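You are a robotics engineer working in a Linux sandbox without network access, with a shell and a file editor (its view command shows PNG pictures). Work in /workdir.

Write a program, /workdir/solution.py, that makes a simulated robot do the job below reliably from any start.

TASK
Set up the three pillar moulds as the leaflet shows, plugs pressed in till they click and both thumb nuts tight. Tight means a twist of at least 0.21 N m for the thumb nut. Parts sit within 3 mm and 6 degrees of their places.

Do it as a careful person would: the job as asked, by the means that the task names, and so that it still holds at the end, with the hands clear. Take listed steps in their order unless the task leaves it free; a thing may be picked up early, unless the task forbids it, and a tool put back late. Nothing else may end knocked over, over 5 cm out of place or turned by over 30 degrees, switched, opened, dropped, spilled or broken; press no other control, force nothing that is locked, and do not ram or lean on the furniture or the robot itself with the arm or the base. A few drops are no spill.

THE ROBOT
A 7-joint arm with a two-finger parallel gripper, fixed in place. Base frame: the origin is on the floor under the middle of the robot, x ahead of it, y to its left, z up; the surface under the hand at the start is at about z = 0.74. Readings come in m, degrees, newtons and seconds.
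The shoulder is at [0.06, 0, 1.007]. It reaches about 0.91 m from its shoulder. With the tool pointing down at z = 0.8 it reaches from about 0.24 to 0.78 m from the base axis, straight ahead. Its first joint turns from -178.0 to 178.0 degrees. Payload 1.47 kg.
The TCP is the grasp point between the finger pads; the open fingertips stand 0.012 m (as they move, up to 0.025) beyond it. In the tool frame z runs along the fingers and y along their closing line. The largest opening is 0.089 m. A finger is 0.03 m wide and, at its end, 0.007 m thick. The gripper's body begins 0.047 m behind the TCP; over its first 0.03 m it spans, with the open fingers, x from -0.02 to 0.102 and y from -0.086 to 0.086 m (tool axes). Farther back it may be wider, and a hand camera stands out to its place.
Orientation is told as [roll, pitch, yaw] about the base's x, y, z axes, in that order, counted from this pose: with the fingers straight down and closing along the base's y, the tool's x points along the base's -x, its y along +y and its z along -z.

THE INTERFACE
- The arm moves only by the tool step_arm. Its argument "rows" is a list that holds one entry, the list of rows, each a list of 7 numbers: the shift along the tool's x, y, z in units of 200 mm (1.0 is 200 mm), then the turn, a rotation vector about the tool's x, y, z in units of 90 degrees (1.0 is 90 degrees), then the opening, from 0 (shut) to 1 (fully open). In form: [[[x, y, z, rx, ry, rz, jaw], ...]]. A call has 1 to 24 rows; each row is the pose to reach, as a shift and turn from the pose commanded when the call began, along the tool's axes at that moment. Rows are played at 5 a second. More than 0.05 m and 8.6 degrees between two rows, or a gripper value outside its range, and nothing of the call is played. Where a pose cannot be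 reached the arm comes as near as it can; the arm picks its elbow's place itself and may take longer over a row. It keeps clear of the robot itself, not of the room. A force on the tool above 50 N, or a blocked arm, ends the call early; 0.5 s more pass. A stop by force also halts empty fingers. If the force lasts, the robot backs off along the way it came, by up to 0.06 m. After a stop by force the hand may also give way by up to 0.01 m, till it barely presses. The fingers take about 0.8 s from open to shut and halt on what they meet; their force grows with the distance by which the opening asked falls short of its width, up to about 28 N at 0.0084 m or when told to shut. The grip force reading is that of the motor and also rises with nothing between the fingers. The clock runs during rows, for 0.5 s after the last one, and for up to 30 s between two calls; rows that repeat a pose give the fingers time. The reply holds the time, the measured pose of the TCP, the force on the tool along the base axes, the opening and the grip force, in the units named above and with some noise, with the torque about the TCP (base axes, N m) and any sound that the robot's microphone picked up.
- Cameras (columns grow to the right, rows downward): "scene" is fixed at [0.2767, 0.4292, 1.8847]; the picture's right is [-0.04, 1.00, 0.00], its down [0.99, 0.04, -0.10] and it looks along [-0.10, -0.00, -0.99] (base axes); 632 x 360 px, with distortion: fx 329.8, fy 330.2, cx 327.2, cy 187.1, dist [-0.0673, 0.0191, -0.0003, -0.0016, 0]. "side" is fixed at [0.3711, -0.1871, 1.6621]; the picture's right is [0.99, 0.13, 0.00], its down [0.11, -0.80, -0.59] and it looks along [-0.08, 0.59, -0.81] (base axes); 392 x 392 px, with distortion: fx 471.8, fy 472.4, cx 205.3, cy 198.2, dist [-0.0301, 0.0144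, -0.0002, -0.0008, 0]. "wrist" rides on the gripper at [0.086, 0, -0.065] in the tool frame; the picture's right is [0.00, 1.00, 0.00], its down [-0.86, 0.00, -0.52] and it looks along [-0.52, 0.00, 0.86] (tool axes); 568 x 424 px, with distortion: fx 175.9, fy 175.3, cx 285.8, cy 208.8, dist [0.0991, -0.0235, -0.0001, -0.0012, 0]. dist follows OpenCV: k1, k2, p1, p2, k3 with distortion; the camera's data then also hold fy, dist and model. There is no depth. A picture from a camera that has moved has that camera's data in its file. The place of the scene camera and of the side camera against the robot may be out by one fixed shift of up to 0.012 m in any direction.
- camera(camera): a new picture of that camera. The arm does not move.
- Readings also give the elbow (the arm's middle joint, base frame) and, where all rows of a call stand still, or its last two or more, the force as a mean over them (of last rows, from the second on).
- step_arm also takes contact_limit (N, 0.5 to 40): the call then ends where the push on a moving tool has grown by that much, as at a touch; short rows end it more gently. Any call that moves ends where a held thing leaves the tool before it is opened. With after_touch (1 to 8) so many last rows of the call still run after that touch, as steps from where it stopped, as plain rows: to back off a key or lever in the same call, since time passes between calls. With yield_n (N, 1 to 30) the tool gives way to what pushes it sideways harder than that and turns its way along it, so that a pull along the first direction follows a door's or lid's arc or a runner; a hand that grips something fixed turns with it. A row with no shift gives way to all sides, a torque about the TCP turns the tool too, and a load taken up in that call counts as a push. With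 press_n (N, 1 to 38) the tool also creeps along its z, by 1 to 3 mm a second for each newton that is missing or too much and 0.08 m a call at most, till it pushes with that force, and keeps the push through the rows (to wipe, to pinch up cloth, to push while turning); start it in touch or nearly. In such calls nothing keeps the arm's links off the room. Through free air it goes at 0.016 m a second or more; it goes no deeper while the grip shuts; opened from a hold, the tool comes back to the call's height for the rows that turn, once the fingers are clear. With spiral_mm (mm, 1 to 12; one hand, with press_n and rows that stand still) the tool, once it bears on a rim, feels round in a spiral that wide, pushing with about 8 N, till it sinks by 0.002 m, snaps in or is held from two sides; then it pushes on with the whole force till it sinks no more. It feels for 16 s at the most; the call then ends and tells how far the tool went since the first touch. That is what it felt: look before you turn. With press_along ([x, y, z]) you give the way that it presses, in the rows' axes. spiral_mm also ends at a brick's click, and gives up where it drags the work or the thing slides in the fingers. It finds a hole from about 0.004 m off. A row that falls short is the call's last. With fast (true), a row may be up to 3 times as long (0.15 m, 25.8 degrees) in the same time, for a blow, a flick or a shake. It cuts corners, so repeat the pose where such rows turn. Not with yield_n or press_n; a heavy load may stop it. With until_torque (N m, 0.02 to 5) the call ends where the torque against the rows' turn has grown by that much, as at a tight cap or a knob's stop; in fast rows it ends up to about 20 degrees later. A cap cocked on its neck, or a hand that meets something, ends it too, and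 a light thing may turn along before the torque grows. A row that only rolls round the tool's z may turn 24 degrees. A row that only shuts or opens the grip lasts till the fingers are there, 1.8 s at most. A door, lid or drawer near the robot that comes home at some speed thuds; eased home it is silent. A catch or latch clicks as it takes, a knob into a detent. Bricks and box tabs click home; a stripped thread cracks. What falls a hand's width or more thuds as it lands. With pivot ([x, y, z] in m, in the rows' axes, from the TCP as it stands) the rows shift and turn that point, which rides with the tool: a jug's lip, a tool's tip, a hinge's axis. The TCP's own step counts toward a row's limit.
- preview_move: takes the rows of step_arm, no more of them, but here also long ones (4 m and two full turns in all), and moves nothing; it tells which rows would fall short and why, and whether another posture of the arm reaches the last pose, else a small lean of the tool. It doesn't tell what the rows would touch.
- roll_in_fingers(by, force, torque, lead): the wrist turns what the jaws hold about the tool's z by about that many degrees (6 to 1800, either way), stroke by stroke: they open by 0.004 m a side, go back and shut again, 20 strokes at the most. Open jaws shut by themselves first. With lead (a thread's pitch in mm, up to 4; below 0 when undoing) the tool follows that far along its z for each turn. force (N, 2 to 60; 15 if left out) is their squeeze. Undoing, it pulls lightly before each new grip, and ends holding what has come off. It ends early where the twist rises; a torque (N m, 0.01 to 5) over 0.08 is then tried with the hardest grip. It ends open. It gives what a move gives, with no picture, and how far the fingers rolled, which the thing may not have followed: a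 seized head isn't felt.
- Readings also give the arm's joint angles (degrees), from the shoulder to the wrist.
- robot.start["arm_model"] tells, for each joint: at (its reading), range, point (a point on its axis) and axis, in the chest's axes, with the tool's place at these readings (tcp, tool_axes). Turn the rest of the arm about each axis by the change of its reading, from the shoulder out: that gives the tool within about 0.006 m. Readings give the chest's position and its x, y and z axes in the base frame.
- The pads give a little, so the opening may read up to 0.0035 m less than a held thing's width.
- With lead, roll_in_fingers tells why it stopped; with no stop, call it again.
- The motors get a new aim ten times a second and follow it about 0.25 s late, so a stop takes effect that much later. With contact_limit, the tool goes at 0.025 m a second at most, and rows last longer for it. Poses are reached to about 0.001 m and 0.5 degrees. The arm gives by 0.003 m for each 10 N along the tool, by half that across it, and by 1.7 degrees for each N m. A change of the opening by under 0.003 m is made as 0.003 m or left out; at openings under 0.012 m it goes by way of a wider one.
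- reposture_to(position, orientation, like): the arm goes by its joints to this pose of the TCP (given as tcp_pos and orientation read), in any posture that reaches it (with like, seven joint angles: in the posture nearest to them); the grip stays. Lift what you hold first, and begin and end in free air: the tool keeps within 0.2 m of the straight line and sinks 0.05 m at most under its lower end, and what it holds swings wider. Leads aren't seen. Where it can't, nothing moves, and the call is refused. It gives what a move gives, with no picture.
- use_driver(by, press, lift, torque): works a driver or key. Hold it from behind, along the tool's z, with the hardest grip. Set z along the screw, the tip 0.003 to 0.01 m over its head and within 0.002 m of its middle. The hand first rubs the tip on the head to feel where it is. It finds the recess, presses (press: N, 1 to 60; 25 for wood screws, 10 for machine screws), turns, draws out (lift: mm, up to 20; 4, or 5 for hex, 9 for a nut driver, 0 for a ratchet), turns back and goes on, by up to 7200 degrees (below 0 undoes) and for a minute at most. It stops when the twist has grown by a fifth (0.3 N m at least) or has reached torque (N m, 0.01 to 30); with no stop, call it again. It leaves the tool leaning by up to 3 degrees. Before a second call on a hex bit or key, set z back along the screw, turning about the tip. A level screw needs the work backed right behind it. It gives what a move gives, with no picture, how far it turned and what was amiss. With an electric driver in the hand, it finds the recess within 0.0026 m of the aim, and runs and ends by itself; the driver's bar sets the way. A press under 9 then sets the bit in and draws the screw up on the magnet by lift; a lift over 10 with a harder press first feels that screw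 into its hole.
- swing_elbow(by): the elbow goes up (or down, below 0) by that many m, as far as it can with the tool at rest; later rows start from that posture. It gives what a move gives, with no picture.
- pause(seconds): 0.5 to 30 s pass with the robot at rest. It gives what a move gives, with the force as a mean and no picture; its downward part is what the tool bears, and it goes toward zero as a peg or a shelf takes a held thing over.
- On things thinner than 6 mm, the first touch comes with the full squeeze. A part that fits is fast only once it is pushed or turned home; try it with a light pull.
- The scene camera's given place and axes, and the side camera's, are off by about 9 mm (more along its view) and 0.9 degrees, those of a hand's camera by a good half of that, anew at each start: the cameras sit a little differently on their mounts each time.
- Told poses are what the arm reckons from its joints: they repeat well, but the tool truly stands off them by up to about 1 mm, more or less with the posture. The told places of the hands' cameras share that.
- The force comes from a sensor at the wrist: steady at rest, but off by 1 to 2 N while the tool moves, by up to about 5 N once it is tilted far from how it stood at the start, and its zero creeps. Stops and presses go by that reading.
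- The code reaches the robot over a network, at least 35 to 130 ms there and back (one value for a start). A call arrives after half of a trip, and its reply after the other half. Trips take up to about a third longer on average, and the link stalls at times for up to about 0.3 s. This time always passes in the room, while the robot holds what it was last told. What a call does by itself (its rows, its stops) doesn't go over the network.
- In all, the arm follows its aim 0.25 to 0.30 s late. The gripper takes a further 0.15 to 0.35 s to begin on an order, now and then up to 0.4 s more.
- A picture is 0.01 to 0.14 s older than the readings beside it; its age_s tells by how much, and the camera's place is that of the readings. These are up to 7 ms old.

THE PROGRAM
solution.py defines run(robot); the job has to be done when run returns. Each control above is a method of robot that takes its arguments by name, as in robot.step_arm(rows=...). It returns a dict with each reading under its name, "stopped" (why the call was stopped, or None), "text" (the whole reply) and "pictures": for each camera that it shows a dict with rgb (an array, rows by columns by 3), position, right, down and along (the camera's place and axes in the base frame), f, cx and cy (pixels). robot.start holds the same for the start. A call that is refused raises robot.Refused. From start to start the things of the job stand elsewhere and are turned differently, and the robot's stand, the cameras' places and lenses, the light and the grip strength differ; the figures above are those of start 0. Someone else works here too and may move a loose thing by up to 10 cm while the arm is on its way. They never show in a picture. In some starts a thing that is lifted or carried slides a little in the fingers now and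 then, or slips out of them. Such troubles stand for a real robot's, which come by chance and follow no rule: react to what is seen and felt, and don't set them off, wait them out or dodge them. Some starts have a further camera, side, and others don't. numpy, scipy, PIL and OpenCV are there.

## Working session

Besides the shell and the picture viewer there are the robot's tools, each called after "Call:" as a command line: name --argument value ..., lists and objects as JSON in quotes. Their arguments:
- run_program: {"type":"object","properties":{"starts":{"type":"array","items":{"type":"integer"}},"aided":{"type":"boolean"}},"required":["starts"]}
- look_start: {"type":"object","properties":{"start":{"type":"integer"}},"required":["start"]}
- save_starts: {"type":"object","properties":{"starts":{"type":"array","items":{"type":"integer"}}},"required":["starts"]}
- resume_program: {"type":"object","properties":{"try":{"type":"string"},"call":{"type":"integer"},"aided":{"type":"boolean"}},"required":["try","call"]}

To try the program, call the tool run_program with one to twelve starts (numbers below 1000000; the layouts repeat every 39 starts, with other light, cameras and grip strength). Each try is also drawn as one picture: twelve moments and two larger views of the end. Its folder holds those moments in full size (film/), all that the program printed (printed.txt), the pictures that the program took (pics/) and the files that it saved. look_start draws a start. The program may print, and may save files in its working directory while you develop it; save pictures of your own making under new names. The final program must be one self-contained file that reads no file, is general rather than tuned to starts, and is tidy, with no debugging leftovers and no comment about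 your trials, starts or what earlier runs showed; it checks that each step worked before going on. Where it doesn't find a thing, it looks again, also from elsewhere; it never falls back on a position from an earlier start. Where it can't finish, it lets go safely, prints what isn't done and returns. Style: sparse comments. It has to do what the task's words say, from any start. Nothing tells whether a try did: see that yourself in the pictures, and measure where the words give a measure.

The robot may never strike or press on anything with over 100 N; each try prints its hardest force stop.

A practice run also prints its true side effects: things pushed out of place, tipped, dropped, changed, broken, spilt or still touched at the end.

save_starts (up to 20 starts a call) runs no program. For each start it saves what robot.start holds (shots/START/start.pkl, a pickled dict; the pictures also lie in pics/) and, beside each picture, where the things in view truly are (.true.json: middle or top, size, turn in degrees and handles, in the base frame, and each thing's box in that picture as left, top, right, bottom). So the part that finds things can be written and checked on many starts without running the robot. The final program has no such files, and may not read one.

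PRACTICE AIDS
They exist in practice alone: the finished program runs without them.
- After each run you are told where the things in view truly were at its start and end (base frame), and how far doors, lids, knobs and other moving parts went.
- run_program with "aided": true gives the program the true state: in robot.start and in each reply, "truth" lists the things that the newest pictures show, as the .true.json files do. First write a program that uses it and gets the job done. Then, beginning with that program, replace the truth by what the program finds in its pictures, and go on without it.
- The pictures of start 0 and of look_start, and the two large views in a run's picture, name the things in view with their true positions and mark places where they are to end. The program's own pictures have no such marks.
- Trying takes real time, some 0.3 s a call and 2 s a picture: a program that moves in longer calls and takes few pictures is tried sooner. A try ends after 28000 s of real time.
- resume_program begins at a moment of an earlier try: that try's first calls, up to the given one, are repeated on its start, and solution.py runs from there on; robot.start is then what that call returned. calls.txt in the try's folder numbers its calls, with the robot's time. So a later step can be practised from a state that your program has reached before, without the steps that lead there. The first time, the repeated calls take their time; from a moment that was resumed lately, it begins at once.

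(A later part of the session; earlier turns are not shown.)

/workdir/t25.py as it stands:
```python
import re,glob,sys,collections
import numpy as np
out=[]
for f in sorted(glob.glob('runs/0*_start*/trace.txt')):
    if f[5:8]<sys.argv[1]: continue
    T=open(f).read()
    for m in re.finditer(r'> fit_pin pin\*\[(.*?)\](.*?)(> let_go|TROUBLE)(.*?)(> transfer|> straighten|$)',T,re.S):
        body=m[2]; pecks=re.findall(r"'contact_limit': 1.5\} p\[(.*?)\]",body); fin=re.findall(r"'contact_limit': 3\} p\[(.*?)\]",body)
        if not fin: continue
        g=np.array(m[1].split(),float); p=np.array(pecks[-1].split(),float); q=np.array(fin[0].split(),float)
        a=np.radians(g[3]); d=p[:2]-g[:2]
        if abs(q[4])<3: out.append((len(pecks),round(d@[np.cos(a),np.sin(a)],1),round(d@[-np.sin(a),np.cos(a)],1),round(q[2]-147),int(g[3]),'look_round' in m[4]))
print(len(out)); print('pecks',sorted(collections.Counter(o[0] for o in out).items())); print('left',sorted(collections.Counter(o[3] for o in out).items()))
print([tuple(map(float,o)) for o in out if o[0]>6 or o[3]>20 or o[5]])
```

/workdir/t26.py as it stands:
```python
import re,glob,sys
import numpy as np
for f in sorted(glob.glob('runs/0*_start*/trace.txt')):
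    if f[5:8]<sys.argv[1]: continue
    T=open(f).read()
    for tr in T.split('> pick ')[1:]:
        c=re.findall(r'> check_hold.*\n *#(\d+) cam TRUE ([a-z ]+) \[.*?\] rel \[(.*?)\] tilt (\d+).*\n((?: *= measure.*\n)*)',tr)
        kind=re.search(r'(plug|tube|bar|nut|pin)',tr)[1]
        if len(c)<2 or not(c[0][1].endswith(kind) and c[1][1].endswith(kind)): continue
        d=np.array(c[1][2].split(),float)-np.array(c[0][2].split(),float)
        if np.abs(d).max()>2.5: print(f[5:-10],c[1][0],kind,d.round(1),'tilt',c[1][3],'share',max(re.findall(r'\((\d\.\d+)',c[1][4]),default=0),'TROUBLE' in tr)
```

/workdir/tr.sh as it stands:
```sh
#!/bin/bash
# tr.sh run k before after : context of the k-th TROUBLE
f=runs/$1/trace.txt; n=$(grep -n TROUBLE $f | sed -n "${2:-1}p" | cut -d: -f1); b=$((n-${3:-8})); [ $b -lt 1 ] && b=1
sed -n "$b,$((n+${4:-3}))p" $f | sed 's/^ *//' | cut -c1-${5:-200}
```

Call:
run_program --starts '[205,206,207,208,209,210,211,212,213,214,215,216]' --aided true

```text
start 205: the program ran to its end; ended at 985 s after 391 calls; force stops 0; side effects: none; picture: runs/032_start205/film.png
truly, at the start (base frame, m): slim mould tube middle [0.231, 0.536, 0.78], turned 61.0 degrees; wick pin middle [0.493, 0.149, 0.806], turned 139.0 degrees; medium mould tube middle [0.024, 0.619, 0.78], turned 29.0 degrees; wick pin middle [0.523, 0.123, 0.806], turned 139.0 degrees; wide mould tube middle [0.147, 0.624, 0.78], turned -1.0 degrees; wick pin middle [0.553, 0.097, 0.806], turned 139.0 degrees; wick bar middle [0.526, 0.037, 0.747], turned -48.0 degrees; mould plug middle [0.084, 0.714, 0.752], turned 19.0 degrees; mould plug middle [0.173, 0.435, 0.752], turned 72.0 degrees; mould plug middle [0.087, 0.524, 0.752], turned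 -85.0 degrees; thumb nut middle [0.408, 0.07, 0.747], turned -143.0 degrees; thumb nut middle [0.331, 0.181, 0.747], turned -104.0 degrees; mould leaflet middle [0.455, 0.34, 0.89], turned -45.0 degrees; pin block middle [0.523, 0.124, 0.76], turned -41.0 degrees
truly, at the end (base frame, m): slim mould tube middle [0.261, 0.355, 0.805], turned 82.0 degrees; wick pin middle [0.353, 0.264, 0.819], turned 145.0 degrees; medium mould tube middle [0.304, 0.311, 0.805], turned 19.0 degrees; wick pin middle [0.304, 0.311, 0.819], turned 158.0 degrees; wide mould tube middle [0.351, 0.263, 0.805], turned 8.0 degrees; wick pin middle [0.262, 0.355, 0.819], turned 154.0 degrees; wick bar middle [0.309, 0.307, 0.852], turned -45.0 degrees; mould plug middle [0.261, 0.354, 0.765], turned 100.0 degrees; mould plug middle [0.304, 0.311, 0.765], turned 57.0 degrees; mould plug middle [0.351, 0.264, 0.765], turned 167.0 degrees; thumb nut middle [0.228, 0.387, 0.867], turned 91.0 degrees; thumb nut middle [0.387, 0.228, 0.866], turned 70.0 degrees; mould leaflet middle [0.455, 0.34, 0.89], turned -45.0 degrees
Done.
t 984 cpu 43

start 206: the program ran to its end; ended at 992 s after 370 calls; force stops 0; side effects: none; picture: runs/032_start206/film.png
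truly, at the start (base frame, m): slim mould tube middle [0.066, 0.457, 0.78], turned -93.0 degrees; wick pin middle [0.389, 0.275, 0.806], turned 135.0 degrees; medium mould tube middle [0.072, 0.673, 0.78], turned -179.0 degrees; wick pin middle [0.417, 0.246, 0.806], turned 135.0 degrees; wide mould tube middle [-0.041, 0.606, 0.78], turned 9.0 degrees; wick pin middle [0.445, 0.218, 0.806], turned 135.0 degrees; wick bar middle [0.369, 0.159, 0.747], turned -50.0 degrees; mould plug middle [0.015, 0.774, 0.752], turned -114.0 degrees; mould plug middle [-0.124, 0.684, 0.752], turned 48.0 degrees; mould plug middle [0.046, 0.577, 0.752], turned -48.0 degrees; thumb nut middle [0.511, 0.075, 0.747], turned -142.0 degrees; thumb nut middle [0.488, 0.358, 0.747], turned 60.0 degrees; mould leaflet middle [0.292, 0.521, 0.89], turned -43.0 degrees; pin block middle [0.417, 0.247, 0.76], turned -45.0 degrees
truly, at the end (base frame, m): slim mould tube middle [0.154, 0.46, 0.805], turned -63.0 degrees; wick pin middle [0.246, 0.37, 0.819], turned 137.0 degrees; medium mould tube middle [0.198, 0.417, 0.805], turned 137.0 degrees; wick pin middle [0.197, 0.418, 0.819], turned 135.0 degrees; wide mould tube middle [0.245, 0.37, 0.805], turned 7.0 degrees; wick pin middle [0.154, 0.461, 0.819], turned 135.0 degrees; wick bar middle [0.202, 0.414, 0.852], turned -45.0 degrees; mould plug middle [0.155, 0.46, 0.765], turned 151.0 degrees; mould plug middle [0.198, 0.417, 0.765], turned 32.0 degrees; mould plug middle [0.245, 0.37, 0.765], turned 177.0 degrees; thumb nut middle [0.122, 0.493, 0.867], turned 138.0 degrees; thumb nut middle [0.281, 0.334, 0.866], turned -129.0 degrees; mould leaflet middle [0.292, 0.521, 0.89], turned -43.0 degrees
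Done.
t 992 cpu 52

start 207: the program ran to its end; ended at 1110 s after 442 calls; force stops 0; side effects: none; picture: runs/032_start207/film.png
truly, at the start (base frame, m): slim mould tube middle [0.485, 0.287, 0.78], turned -115.0 degrees; wick pin middle [0.419, -0.285, 0.806], turned 88.0 degrees; medium mould tube middle [0.436, 0.21, 0.78], turned 97.0 degrees; wick pin middle [0.418, -0.325, 0.806], turned 88.0 degrees; wide mould tube middle [0.327, 0.207, 0.78], turned 64.0 degrees; wick pin middle [0.417, -0.365, 0.806], turned 88.0 degrees; wick bar middle [0.351, -0.508, 0.747], turned 92.0 degrees; mould plug middle [0.313, 0.076, 0.752], turned 152.0 degrees; mould plug middle [0.406, 0.309, 0.752], turned -124.0 degrees; mould plug middle [0.447, -0.094, 0.752], turned -70.0 degrees; thumb nut middle [0.464, -0.487, 0.747], turned -26.0 degrees; thumb nut middle [0.544, -0.385, 0.747], turned -134.0 degrees; mould leaflet middle [0.545, -0.05, 0.89], turned -90.0 degrees; pin block middle [0.419, -0.324, 0.76], turned -92.0 degrees
truly, at the end (base frame, m): slim mould tube middle [0.385, 0.016, 0.805], turned -89.0 degrees; wick pin middle [0.386, -0.113, 0.819], turned 86.0 degrees; medium mould tube middle [0.385, -0.045, 0.805], turned 57.0 degrees; wick pin middle [0.386, -0.045, 0.819], turned 79.0 degrees; wide mould tube middle [0.385, -0.112, 0.805], turned 81.0 degrees; wick pin middle [0.386, 0.016, 0.819], turned 88.0 degrees; wick bar middle [0.386, -0.05, 0.852], turned -90.0 degrees; mould plug middle [0.385, 0.016, 0.765], turned -143.0 degrees; mould plug middle [0.385, -0.045, 0.765], turned -169.0 degrees; mould plug middle [0.385, -0.112, 0.765], turned 8.0 degrees; thumb nut middle [0.385, 0.062, 0.867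], turned -85.0 degrees; thumb nut middle [0.385, -0.162, 0.866], turned 36.0 degrees; mould leaflet middle [0.545, -0.05, 0.89], turned -90.0 degrees
Setback: stopped in row 6: the held thing left the tool; the commanded pose is now the measured one.
Setback: stopped in row 15: the held thing left the tool; the commanded pose is now the measured one.
Done.
t 1110 cpu 51

start 208: the program ran to its end; ended at 1105 s after 419 calls; force stops 0; side effects: none; picture: runs/032_start208/film.png
truly, at the start (base frame, m): slim mould tube middle [0.52, 0.587, 0.78], turned 84.0 degrees; wick pin middle [0.577, -0.09, 0.806], turned 83.0 degrees; medium mould tube middle [0.577, 0.447, 0.78], turned -148.0 degrees; wick pin middle [0.572, -0.13, 0.806], turned 83.0 degrees; wide mould tube middle [0.481, 0.4, 0.78], turned 94.0 degrees; wick pin middle [0.567, -0.169, 0.806], turned 83.0 degrees; wick bar middle [0.474, -0.17, 0.747], turned 80.0 degrees; mould plug middle [0.489, 0.488, 0.752], turned 10.0 degrees; mould plug middle [0.697, 0.346, 0.752], turned 15.0 degrees; mould plug middle [0.468, 0.323, 0.752], turned 15.0 degrees; thumb nut middle [0.562, -0.269, 0.747], turned 135.0 degrees; thumb nut middle [0.638, -0.239, 0.747], turned 125.0 degrees; mould leaflet middle [0.685, 0.036, 0.89], turned -88.0 degrees
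truly, at the end (base frame, m): slim mould tube middle [0.535, 0.217, 0.805], turned 120.0 degrees; wick pin middle [0.535, 0.087, 0.819], turned 78.0 degrees; medium mould tube middle [0.535, 0.155, 0.805], turned -129.0 degrees; wick pin middle [0.535, 0.155, 0.819], turned 69.0 degrees; wide mould tube middle [0.535, 0.089, 0.805], turned 108.0 degrees; wick pin middle [0.536, 0.215, 0.819], turned 62.0 degrees; wick bar middle [0.536, 0.149, 0.852], turned -90.0 degrees; mould plug middle [0.535, 0.216, 0.765], turned 50.0 degrees; mould plug middle [0.535, 0.155, 0.765], turned 5.0 degrees; mould plug middle [0.535, 0.088, 0.765], turned -118.0 degrees; thumb nut middle [0.535, 0.262, 0.867], turned 16.0 degrees; thumb nut middle [0.535, 0.038, 0.866], turned -126.0 degrees; mould leaflet middle [0.685, 0.036, 0.89], turned -88.0 degrees
Setback: stopped in row 4: the held thing left the tool; the commanded pose is now the measured one.
Setback: stopped in row 19: the held thing left the tool; the commanded pose is now the measured one.
Done.
t 1105 cpu 47

start 209: the program ran to its end; ended at 1005 s after 380 calls; force stops 0; side effects: none; picture: runs/032_start209/film.png
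truly, at the start (base frame, m): slim mould tube middle [0.14, 0.699, 0.78], turned -153.0 degrees; wick pin middle [0.496, 0.184, 0.806], turned 112.0 degrees; medium mould tube middle [0.054, 0.556, 0.78], turned 59.0 degrees; wick pin middle [0.511, 0.147, 0.806], turned 112.0 degrees; wide mould tube middle [0.206, 0.604, 0.78], turned -167.0 degrees; wick pin middle [0.526, 0.11, 0.806], turned 112.0 degrees; wick bar middle [0.453, 0.061, 0.747], turned -43.0 degrees; mould plug middle [0.028, 0.485, 0.752], turned 174.0 degrees; mould plug middle [0.111, 0.35, 0.752], turned 64.0 degrees; mould plug middle [0.144, 0.504, 0.752], turned 2.0 degrees; thumb nut middle [0.613, 0.066, 0.747], turned -130.0 degrees; thumb nut middle [0.416, 0.304, 0.747], turned 82.0 degrees; mould leaflet middle [0.43, 0.411, 0.89], turned -44.0 degrees
truly, at the end (base frame, m): slim mould tube middle [0.225, 0.39, 0.805], turned -88.0 degrees; wick pin middle [0.315, 0.299, 0.819], turned 106.0 degrees; medium mould tube middle [0.269, 0.347, 0.805], turned 29.0 degrees; wick pin middle [0.268, 0.346, 0.819], turned 109.0 degrees; wide mould tube middle [0.316, 0.299, 0.805], turned -154.0 degrees; wick pin middle [0.226, 0.389, 0.819], turned 119.0 degrees; wick bar middle [0.272, 0.343, 0.852], turned -45.0 degrees; mould plug middle [0.226, 0.39, 0.765], turned -159.0 degrees; mould plug middle [0.269, 0.346, 0.765], turned 44.0 degrees; mould plug middle [0.316, 0.299, 0.765], turned -101.0 degrees; thumb nut middle [0.193, 0.422, 0.867], turned 138.0 degrees; thumb nut middle [0.351, 0.264, 0.866], turned -90.0 degrees; mould leaflet middle [0.43, 0.411, 0.89], turned -44.0 degrees
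Setback: the wide tube is not where it was.
Done.
t 1005 cpu 53

start 210: the program ran to its end; ended at 1015 s after 411 calls; force stops 0; side effects: none; picture: runs/032_start210/film.png
truly, at the start (base frame, m): slim mould tube middle [0.498, 0.39, 0.78], turned 54.0 degrees; wick pin middle [0.405, -0.2, 0.806], turned 111.0 degrees; medium mould tube middle [0.447, 0.135, 0.78], turned 47.0 degrees; wick pin middle [0.419, -0.237, 0.806], turned 111.0 degrees; wide mould tube middle [0.352, 0.475, 0.78], turned -112.0 degrees; wick pin middle [0.433, -0.275, 0.806], turned 111.0 degrees; wick bar middle [0.309, -0.142, 0.747], turned -78.0 degrees; mould plug middle [0.321, 0.329, 0.752], turned 60.0 degrees; mould plug middle [0.438, 0.257, 0.752], turned -168.0 degrees; mould plug middle [0.354, 0.218, 0.752], turned -67.0 degrees; thumb nut middle [0.521, -0.238, 0.747], turned -127.0 degrees; thumb nut middle [0.398, -0.438, 0.747], turned -155.0 degrees; mould leaflet middle [0.544, 0.05, 0.89], turned -90.0 degrees
truly, at the end (base frame, m): slim mould tube middle [0.384, 0.116, 0.805], turned 64.0 degrees; wick pin middle [0.385, -0.013, 0.819], turned 119.0 degrees; medium mould tube middle [0.385, 0.055, 0.805], turned -13.0 degrees; wick pin middle [0.385, 0.055, 0.819], turned 117.0 degrees; wide mould tube middle [0.385, -0.012, 0.805], turned -117.0 degrees; wick pin middle [0.385, 0.116, 0.819], turned 118.0 degrees; wick bar middle [0.385, 0.049, 0.852], turned -90.0 degrees; mould plug middle [0.385, 0.116, 0.765], turned 80.0 degrees; mould plug middle [0.385, 0.055, 0.765], turned 168.0 degrees; mould plug middle [0.385, -0.012, 0.765], turned -51.0 degrees; thumb nut middle [0.385, 0.162, 0.867], turned -167.0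 degrees; thumb nut middle [0.385, -0.062, 0.866], turned -73.0 degrees; mould leaflet middle [0.544, 0.05, 0.89], turned -90.0 degrees
Done.
t 1015 cpu 37

start 211: the program ran to its end; ended at 969 s after 335 calls; force stops 0; side effects: none; picture: runs/032_start211/film.png
truly, at the start (base frame, m): slim mould tube middle [0.467, 0.538, 0.78], turned -19.0 degrees; wick pin middle [0.4, -0.108, 0.806], turned 80.0 degrees; medium mould tube middle [0.419, 0.304, 0.78], turned -36.0 degrees; wick pin middle [0.392, -0.148, 0.806], turned 80.0 degrees; wide mould tube middle [0.477, 0.455, 0.78], turned 16.0 degrees; wick pin middle [0.385, -0.187, 0.806], turned 80.0 degrees; wick bar middle [0.416, -0.37, 0.747], turned -4.0 degrees; mould plug middle [0.336, 0.268, 0.752], turned -174.0 degrees; mould plug middle [0.331, 0.534, 0.752], turned -104.0 degrees; mould plug middle [0.319, 0.021, 0.752], turned -24.0 degrees; thumb nut middle [0.443, -0.018, 0.747], turned 95.0 degrees; thumb nut middle [0.452, -0.297, 0.747], turned -19.0 degrees; mould leaflet middle [0.53, 0.067, 0.89], turned -88.0 degrees
truly, at the end (base frame, m): slim mould tube middle [0.385, 0.166, 0.805], turned -14.0 degrees; wick pin middle [0.385, 0.038, 0.819], turned 82.0 degrees; medium mould tube middle [0.384, 0.105, 0.805], turned -58.0 degrees; wick pin middle [0.386, 0.104, 0.819], turned 82.0 degrees; wide mould tube middle [0.385, 0.038, 0.805], turned 21.0 degrees; wick pin middle [0.386, 0.165, 0.819], turned 70.0 degrees; wick bar middle [0.385, 0.099, 0.852], turned -90.0 degrees; mould plug middle [0.385, 0.166, 0.765], turned -164.0 degrees; mould plug middle [0.385, 0.105, 0.765], turned -145.0 degrees; mould plug middle [0.385, 0.038, 0.765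], turned -99.0 degrees; thumb nut middle [0.385, 0.212, 0.867], turned 145.0 degrees; thumb nut middle [0.385, -0.012, 0.866], turned 56.0 degrees; mould leaflet middle [0.53, 0.067, 0.89], turned -88.0 degrees; pin block middle [0.391, -0.147, 0.76], turned -100.0 degrees
Done.
t 969 cpu 41

start 212: the program ran to its end; ended at 1080 s after 388 calls; force stops 0; side effects: none; picture: runs/032_start212/film.png
truly, at the start (base frame, m): slim mould tube middle [0.641, 0.007, 0.78], turned 164.0 degrees; wick pin middle [0.626, -0.347, 0.806], turned 95.0 degrees; medium mould tube middle [0.649, 0.28, 0.78], turned -49.0 degrees; wick pin middle [0.629, -0.387, 0.806], turned 95.0 degrees; wide mould tube middle [0.603, 0.196, 0.78], turned 21.0 degrees; wick pin middle [0.632, -0.427, 0.806], turned 95.0 degrees; wick bar middle [0.524, -0.48, 0.747], turned -99.0 degrees; mould plug middle [0.531, 0.066, 0.752], turned -134.0 degrees; mould plug middle [0.518, 0.212, 0.752], turned -105.0 degrees; mould plug middle [0.715, 0.139, 0.752], turned 78.0 degrees; thumb nut middle [0.726, -0.424, 0.747], turned 107.0 degrees; thumb nut middle [0.705, -0.555, 0.747], turned -149.0 degrees; pin block middle [0.63, -0.386, 0.76], turned -85.0 degrees
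truly, at the end (base frame, m): slim mould tube middle [0.585, -0.084, 0.805], turned 169.0 degrees; wick pin middle [0.585, -0.084, 0.819], turned 101.0 degrees; medium mould tube middle [0.584, -0.145, 0.805], turned -90.0 degrees; wick pin middle [0.585, -0.145, 0.819], turned 82.0 degrees; wide mould tube middle [0.585, -0.212, 0.805], turned 56.0 degrees; wick pin middle [0.586, -0.211, 0.819], turned 66.0 degrees; wick bar middle [0.586, -0.15, 0.852], turned -90.0 degrees; mould plug middle [0.585, -0.084, 0.765], turned -63.0 degrees; mould plug middle [0.585, -0.145, 0.765], turned -148.0 degrees; mould plug middle [0.585, -0.212, 0.765], turned -53.0 degrees; thumb nut middle [0.585, -0.262, 0.866], turned -170.0 degrees; thumb nut middle [0.585, -0.038, 0.867], turned 169.0 degrees
Done.
t 1080 cpu 68

start 213: the program ran to its end; ended at 1067 s after 409 calls; force stops 0; side effects: none; picture: runs/032_start213/film.png
truly, at the start (base frame, m): slim mould tube middle [0.028, 0.719, 0.78], turned -65.0 degrees; wick pin middle [0.499, 0.231, 0.806], turned 132.0 degrees; medium mould tube middle [0.187, 0.629, 0.78], turned -51.0 degrees; wick pin middle [0.526, 0.201, 0.806], turned 132.0 degrees; wide mould tube middle [0.054, 0.603, 0.78], turned 157.0 degrees; wick pin middle [0.553, 0.172, 0.806], turned 132.0 degrees; wick bar middle [0.579, 0.026, 0.747], turned -34.0 degrees; mould plug middle [0.182, 0.532, 0.752], turned 7.0 degrees; mould plug middle [0.113, 0.48, 0.752], turned 26.0 degrees; mould plug middle [0.211, 0.345, 0.752], turned -20.0 degrees; thumb nut middle [0.613, 0.101, 0.747], turned -18.0 degrees; thumb nut middle [0.449, 0.167, 0.747], turned 123.0 degrees; pin block middle [0.526, 0.203, 0.76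], turned -48.0 degrees; corner post middle [0.675, -0.18, 0.81], turned -45.0 degrees; top frame middle [0.566, -0.247, 0.746], turned -42.0 degrees
truly, at the end (base frame, m): slim mould tube middle [0.26, 0.425, 0.805], turned -50.0 degrees; wick pin middle [0.352, 0.335, 0.819], turned 117.0 degrees; medium mould tube middle [0.304, 0.382, 0.805], turned -51.0 degrees; wick pin middle [0.304, 0.382, 0.819], turned 125.0 degrees; wide mould tube middle [0.352, 0.335, 0.805], turned 162.0 degrees; wick pin middle [0.261, 0.425, 0.819], turned 114.0 degrees; wick bar middle [0.308, 0.379, 0.852], turned -45.0 degrees; mould plug middle [0.261, 0.425, 0.765], turned 51.0 degrees; mould plug middle [0.304, 0.382, 0.765], turned 21.0 degrees; mould plug middle [0.351, 0.334, 0.765], turned -109.0 degrees; thumb nut middle [0.387, 0.299, 0.866], turned 62.0 degrees; thumb nut middle [0.228, 0.457, 0.867], turned -33.0 degrees; mould leaflet middle [0.423, 0.452, 0.89], turned -45.0 degrees
Setback: the yellow plug is not where it was.
Setback: stopped in row 10: the held thing left the tool; the commanded pose is now the measured one.
Done.
t 1067 cpu 47

start 214: the program ran to its end; ended at 1018 s after 369 calls; force stops 0; side effects: none; picture: runs/032_start214/film.png
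truly, at the start (base frame, m): slim mould tube middle [0.134, 0.423, 0.78], turned 61.0 degrees; wick pin middle [0.461, 0.255, 0.806], turned 138.0 degrees; medium mould tube middle [0.065, 0.662, 0.78], turned 26.0 degrees; wick pin middle [0.49, 0.228, 0.806], turned 138.0 degrees; wide mould tube middle [0.132, 0.58, 0.78], turned 153.0 degrees; wick pin middle [0.52, 0.201, 0.806], turned 138.0 degrees; wick bar middle [0.495, 0.094, 0.747], turned -45.0 degrees; mould plug middle [0.007, 0.595, 0.752], turned -129.0 degrees; mould plug middle [-0.035, 0.678, 0.752], turned -90.0 degrees; mould plug middle [0.25, 0.34, 0.752], turned -138.0 degrees; thumb nut middle [0.579, 0.263, 0.747], turned 178.0 degrees; thumb nut middle [0.346, 0.194, 0.747], turned 5.0 degrees; mould leaflet middle [0.351, 0.524, 0.89], turned -51.0 degrees; pin block middle [0.491, 0.229, 0.76], turned -42.0 degrees
truly, at the end (base frame, m): slim mould tube middle [0.26, 0.425, 0.805], turned 87.0 degrees; wick pin middle [0.351, 0.334, 0.819], turned 146.0 degrees; medium mould tube middle [0.304, 0.381, 0.805], turned -12.0 degrees; wick pin middle [0.304, 0.381, 0.819], turned 143.0 degrees; wide mould tube middle [0.352, 0.334, 0.805], turned 168.0 degrees; wick pin middle [0.261, 0.424, 0.819], turned 145.0 degrees; wick bar middle [0.308, 0.378, 0.852], turned -45.0 degrees; mould plug middle [0.261, 0.425, 0.765], turned -99.0 degrees; mould plug middle [0.304, 0.382, 0.765], turned -97.0 degrees; mould plug middle [0.351, 0.334, 0.765], turned 147.0 degrees; thumb nut middle [0.387, 0.299, 0.866], turned -32.0 degrees; thumb nut middle [0.228, 0.457, 0.867], turned -126.0 degrees; mould leaflet middle [0.351, 0.524, 0.89], turned -51.0 degrees
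Setback: stopped in row 7: the held thing left the tool; the commanded pose is now the measured one.
Done.
t 1018 cpu 41

start 215: the program ran to its end; ended at 679 s after 323 calls; force stops 0; side effects: md tube0 on the floor; picture: runs/032_start215/film.png
truly, at the start (base frame, m): slim mould tube middle [0.854, -0.17, 0.78], turned -179.0 degrees; wick pin middle [0.304, -0.535, 0.806], turned 55.0 degrees; medium mould tube middle [0.727, -0.006, 0.78], turned -100.0 degrees; wick pin middle [0.281, -0.567, 0.806], turned 55.0 degrees; wide mould tube middle [0.809, -0.053, 0.78], turned 117.0 degrees; wick pin middle [0.258, -0.6, 0.806], turned 55.0 degrees; wick bar middle [0.225, -0.499, 0.747], turned -136.0 degrees; mould plug middle [0.781, -0.214, 0.752], turned -120.0 degrees; mould plug middle [0.587, -0.168, 0.752], turned -124.0 degrees; mould plug middle [0.699, -0.119, 0.752], turned -17.0 degrees; thumb nut middle [0.221, -0.693, 0.747], turned -63.0 degrees; thumb nut middle [0.399, -0.613, 0.747], turned 40.0 degrees
truly, at the end (base frame, m): slim mould tube middle [0.291, -0.196, 0.018], turned -3.0 degrees; wick pin middle [0.304, -0.535, 0.806], turned 55.0 degrees; medium mould tube middle [0.487, -0.34, 0.805], turned -86.0 degrees; wick pin middle [0.281, -0.567, 0.806], turned 55.0 degrees; wide mould tube middle [0.44, -0.387, 0.805], turned 19.0 degrees; wick pin middle [0.258, -0.6, 0.806], turned 55.0 degrees; wick bar middle [0.225, -0.499, 0.747], turned -136.0 degrees; mould plug middle [0.531, -0.296, 0.765], turned -125.0 degrees; mould plug middle [0.488, -0.34, 0.765], turned -90.0 degrees; mould plug middle [0.44, -0.387, 0.765], turned -121.0 degrees; thumb nut middle [0.221, -0.693, 0.747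], turned -63.0 degrees; thumb nut middle [0.399, -0.613, 0.747], turned 40.0 degrees; mould leaflet middle [0.581, -0.405, 0.89], turned -130.0 degrees
Setback: there is no clear way for the hand.
Setback: the wide tube does not go home.
Setback: the slim tube is not where it was put.
Not done: slim tube not found, bar not fitted, nut not fitted, nut not fitted, pin not fitted, pin not fitted, pin not fitted, nuts not tight.
t 678 cpu 75

start 216: the program ran to its end; ended at 903 s after 323 calls; force stops 0; side effects: none; picture: runs/032_start216/film.png
truly, at the start (base frame, m): slim mould tube middle [0.163, 0.793, 0.78], turned -85.0 degrees; wick pin middle [0.532, 0.245, 0.806], turned 126.0 degrees; medium mould tube middle [0.289, 0.542, 0.78], turned 64.0 degrees; wick pin middle [0.555, 0.213, 0.806], turned 126.0 degrees; wide mould tube middle [0.18, 0.544, 0.78], turned -157.0 degrees; wick pin middle [0.579, 0.18, 0.806], turned 126.0 degrees; wick bar middle [0.555, 0.096, 0.747], turned -41.0 degrees; mould plug middle [0.198, 0.719, 0.752], turned -178.0 degrees; mould plug middle [0.225, 0.628, 0.752], turned 85.0 degrees; mould plug middle [0.307, 0.348, 0.752], turned 148.0 degrees; thumb nut middle [0.4, 0.254, 0.747], turned 161.0 degrees; thumb nut middle [0.699, 0.157, 0.747], turned 178.0 degrees; mould leaflet middle [0.494, 0.481, 0.89], turned -46.0 degrees; pin block middle [0.556, 0.214, 0.76], turned -54.0 degrees
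truly, at the end (base frame, m): slim mould tube middle [0.331, 0.425, 0.805], turned -165.0 degrees; wick pin middle [0.423, 0.334, 0.819], turned 126.0 degrees; medium mould tube middle [0.374, 0.382, 0.805], turned 29.0 degrees; wick pin middle [0.375, 0.382, 0.819], turned 126.0 degrees; wide mould tube middle [0.422, 0.334, 0.805], turned -137.0 degrees; wick pin middle [0.333, 0.426, 0.819], turned 129.0 degrees; wick bar middle [0.379, 0.378, 0.852], turned -45.0 degrees; mould plug middle [0.332, 0.425, 0.765], turned -128.0 degrees; mould plug middle [0.375, 0.382, 0.765], turned 64.0 degrees; mould plug middle [0.422, 0.334, 0.765], turned 68.0 degrees; thumb nut middle [0.458, 0.299, 0.866], turned -40.0 degrees; thumb nut middle [0.299, 0.457, 0.867], turned 50.0 degrees; mould leaflet middle [0.494, 0.481, 0.89], turned -46.0 degrees
Done.
t 902 cpu 42
```

```bash
cd /workdir && python3 t16.py 032 | cut -c1-150; python3 t26.py 032; python3 t25.py 032 | cut -c1-400; ./tr.sh 032_start215 1 5 2 170; echo; ./tr.sh 032_start215 2 26 1 190 | grep -v "= measure (0.[0-2]"
```

```text
032_start207 72 plug [ 49.  45.  81. -72.  -0.] -> []
032_start207 194 nut [278. -52.  80.  86.   0.] -> [('[51.  1.  7.]', 0)]
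032_start208 60 plug [62.  0. 66. 20. -0.] -> [('[ 1. -1. 26.]', 0)]
032_start208 182 tube [-62. -54. 128. 160.  15.] -> [('[-57. -13.  40.]', 0)]
032_start213 223 nut [325. -52.  80.  90.   0.] -> [('[40.  0.  7.]', 0)]
032_start214 93 tube [-351.  -64.   75.  135.    0.] -> [('[-41.  30.  40.]', 0)]
032_start215 39 plug [-0.1 -0.5  4.2] tilt 0 share 1.00 False
032_start215 124 tube [ 0.2 -1.1  6.4] tilt 0 share 0.60 False
032_start215 141 tube [-2.  -0.5  6.1] tilt 1 share 0.46 True
032_start215 221 tube [  2.3 -12.6  29.7] tilt 24 share 0.11 True
032_start216 117 tube [ 0.5 -0.3  6.9] tilt 0 share 0.55 False
31
pecks [(1, 7), (3, 10), (5, 9), (9, 1), (13, 1), (15, 1), (22, 1), (23, 1)]
left [(-2, 2), (-1, 14), (0, 8), (3, 2), (7, 1), (8, 1), (10, 2), (15, 1)]
[(22.0, 0.5, 2.2, 10.0, 0.0, 0.0), (3.0, 1.3, -0.3, 0.0, 0.0, 1.0), (13.0, 2.5, 0.8, 10.0, 0.0, 0.0), (9.0, 0.9, 0.5, 0.0, 0.0, 0.0), (23.0, 4.1, -0.2, -1.0, 0.0, 0.0), (15.0, 3.8, 0.5, -1.0, 0.0, 0.0), (1.0, 0.1, -0.2, -1.0, 0.0, 1.0), (3.0, 1.9, 0.1, 3.0, 0.0, 1.0)]
> confirm blue plug*[62.  0. 12. 20.]
#63 cam TRUE mould plug [62.  -0.2 25. ] rel [-0.2  0.4 46.9] tilt 0 yaw 12
= measure (0.97 blue plug*[62.1 -0.2 12.7 20. ])
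> transfer M(yellow plug[-300.6  118.1    0.     0. ] y75 turn0 slant30 c76 -> yellow plug[-275.7  -59.3    0.    15. ])
> pick M(yellow plug[-300.6  118.1    0.     0. ] y75 turn0 slant30 c76 -> yellow plug[-275.7  -59.3    0.    15. ])
TROUBLE there is no clear way for the hand
> back_off
.#64 t108 step  p[ 61.7  -0.2 189.8  19.8   0.2] w40.5 F[ 0.1  0.6 -0.4] q[-38  -9   3  68]  

.#136 t238 step  p[-433.8   23.3   65.1  130.2   14.6] w51.3 F[-0.1  0.2 -0.4] q[-6  4 -5  3]  
> check_hold ([-0.6  0.8  0. ] [-0.8 -0.6  0. ]) (0 -3 3)
#137 cam TRUE wide mould tube [-434.4   24.9   40. ] rel [-4.7  0.5 24.7] tilt 0 yaw -108
= measure (0.71 wide tube[-433.6   23.9   -0.   130.1   -0.4])
= measure (0.36 wide tube[-433.8   21.2   -0.   129.9   -0.4])
= measure (0.39 wide tube[-435.4   26.5   -0.   129.1   -0.4])
> fit_tube wide tube*[62.  0. 25. 30.]
> slide_on wide tube*[62.  0. 25. 30.] 11.00 12
> carry wide tube*[62.  0. 25. 30.] 19.00
.#138 t245 step  p[ 16.1 -67.  134.5  45.3  14.9] w50.8 F[ 0.1  0.3 -1.2] q[-14 -22 -18  67]  
.#139 t247 step  p[ 60.7   0.5 125.2  30.1  15.2] w50.8 F[ 0.2  0.3 -1.1] q[-22 -20 -12  72]  
!#140 t248 swin {'by': 0.2} p[ 60.6   0.3 125.5  30.1  15.2] w50.8 F[ 0.1  0.3 -1.1] T0.01 q[-22 -20 -12  72]  {'out of reach, approached': 'row 1'}
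> check_hold ([-0. -0. -1.] [-0.5  0.9  0. ]) [5]
#141 cam TRUE wide mould tube [62.   1.2 94. ] rel [-6.7 -0.  30.8] tilt 1 yaw 154
= measure (0.46 wide tube[61.5  0.7 51.9 30.6  0.2])
= measure (0.45 wide tube[61.8  0.3 51.6 30.3  0.2])
!#142 t251 step {'contact_limit': 5} p[ 61.3  -0.4 110.   30.1  14.9] w50.8 F[ 0.   0.1 -0.8] q[-23 -20 -11  72]  
!#143 t253 step {'contact_limit': 3.0} p[60.8 -0.5 96.8 30.1 14.7] w50.8 F[1.2 0.6 0.2] q[-23 -20 -10  72] 9: TOUCH 
!#144 t270 step {'press_n': 12, 'spiral_mm': 4} p[59.6 -2.7 96.2 27.9 15.8] w50.8 F[ 2.3 -6.2  7.9] q[-21 -22 -12  76]  {'went since the first tou': [-0.0012, 0.0025, -0.0001]}
!#145 t272 step {'contact_limit': 3.0} p[59.  -2.1 96.1 28.1 15.9] w50.8 F[ 0.8 -0.2  0.1] q[-20 -22 -12  75] 3: TOUCH 
!#146 t289 step {'press_n': 12, 'spiral_mm': 4} p[58.  -0.2 95.4 26.6 16.3] w50.8 F[-1.6 -0.9  5.1] q[-19 -23 -11  77]  {'went since the first tou': [0.002, 0.0002, -0.0005]}
!#147 t290 step {'contact_limit': 3.0} p[58.8 -1.2 95.1 27.5 15.9] w50.8 F[-1.4 -0.6  1. ] q[-20 -23 -11  76] 3: TOUCH 
!#148 t307 step {'press_n': 12, 'spiral_mm': 4} p[59.4 -1.4 94.7 29.  15.9] w50.8 F[ 1.1 -0.7  6.9] q[-19 -23 -11  74]  {'went since the first tou': [-0.0009, -0.0002, -0.0003]}
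TROUBLE the wide tube does not go home
> back_off
```

```bash
cd /workdir && ./tr.sh 032_start215 3 64 0 190 | grep -v "= measure (0.[0-1]" | head -36
```

```text
.#210 t433 step  p[-355.    -3.4  133.5   44.7   35.1] w47.5 F[ 0.4 -0.1 -0.3] q[ 21 -31 -12  96]  
> confirm slim tube[-350.7    0.7    0.    45. ]
#211 cam TRUE slim mould tube [-351.     0.9   40. ] rel [-48.9  -0.4  79.9] tilt 0 yaw -104
= measure (0.61 slim tube[-350.4    0.4    0.2   45. ])
> transfer M(slim tube[-350.7    0.7    0.    45. ] y125 turn0 slant5 c6 -> slim tube*[-66.   0.  25. 155.])
> pick M(slim tube[-350.7    0.7    0.    45. ] y125 turn0 slant5 c6 -> slim tube*[-66.   0.  25. 155.])
.#212 t438 step  p[-349.9   -0.6  211.1  125.     5.2] w47.5 F[-0.2  0.3 -0.3] q[-7 -2  2  1]  
> sight slim tube[-350.7    0.7    0.   125. ]
#213 cam TRUE slim mould tube [-351.     0.9   40. ] rel [-13.7   0.9 170.6] tilt 0 yaw -104
= measure (0.61 slim tube[-350.     0.3    0.   125. ])
= spot (0.93 slim tube[-349.7    0.7    0.   125. ])
= measure (0.61 slim tube[-350.     0.3    0.   125. ])
> reach_down [-349.6   -0.2  130.6  125.     5. ] slim tube[-350.     0.3    0.   125. ]
!#214 t443 step {'contact_limit': 5} p[-349.7   -0.2  130.2  124.9    4.8] w47.5 F[ 0.  -0.1 -0.2] q[-7 -2  2  1]  
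> sight slim tube[-350.     0.3    0.   125. ]
#215 cam TRUE slim mould tube [-351.     0.9   40. ] rel [-5.9 -0.4 90. ] tilt 0 yaw -104
= measure (0.39 slim tube[-350.2    0.6    0.   125. ])
= spot (0.89 slim tube[-351.     1.3    0.   125. ])
= measure (0.41 slim tube[-350.2    0.7    0.   125. ])
.#216 t444 step  p[-349.4    1.2  118.6  124.9    4.9] w47.5 F[ 0.1  0.2 -0.3] q[-7 -2  2  1]  
> reach_down [-349.8    0.1   63.   125.     5. ] slim tube[-350.2    0.7    0.   125. ]
!#217 t447 step {'contact_limit': 5} p[-350.1    0.1   63.1  125.4    5.1] w47.5 F[-0.1  0.1 -0.3] q[-6 -2  1  1]  
.#218 t449 step  p[-350.     0.1   63.2  125.4    5.1] w36.1 F[-0.1  0.1 -0.4] q[-6 -2  1  1]  
> check_hold ([-0.6  0.8  0. ] [-0.8 -0.6  0. ]) (0 -3 3)
#219 cam TRUE slim mould tube [-349.6    0.9   40. ] rel [-1.6  0.7 23.2] tilt 0 yaw -104
= measure (0.48 slim tube[-349.3    1.5    0.   124.8    0.1])
= measure (0.34 slim tube[-350.4   -2.2    0.   125.1    0.1])
= measure (0.47 slim tube[-351.5    2.7    0.   125.3    0.1])
> fit_tube slim tube*[-66.   0.  25. 155.]
> slide_on slim tube*[-66.   0.  25. 155.] 11.00 12
> carry slim tube*[-66.   0.  25. 155.] 19.00
.#220 t455 step  p[-67.6  -4.6 123.3 155.2   5. ] w38.1 F[-3.6  7.   3.8] q[-32  -2   7 -58]  
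> check_hold ([-0. -0. -1.] [-0.4 -0.9  0. ]) [5]
#221 cam TRUE slim mould tube [-78.  -14.5  71. ] rel [  0.7 -11.9  52.9] tilt 24 yaw -80
!#222 t457 step {'contact_limit': 5} p[-67.8  -2.9 123.6 155.1   5.4] w0.0 F[-0.4  0.  -0.5] q[-32  -2   7 -58] 3: TOUCH 
!#223 t458 step  p[-68.   -3.3 126.7 155.1   5.5] w0.0 F[ 0.   0.2 -0.4] q[-32  -2   7 -58]  {'heard': 'thud'}
```

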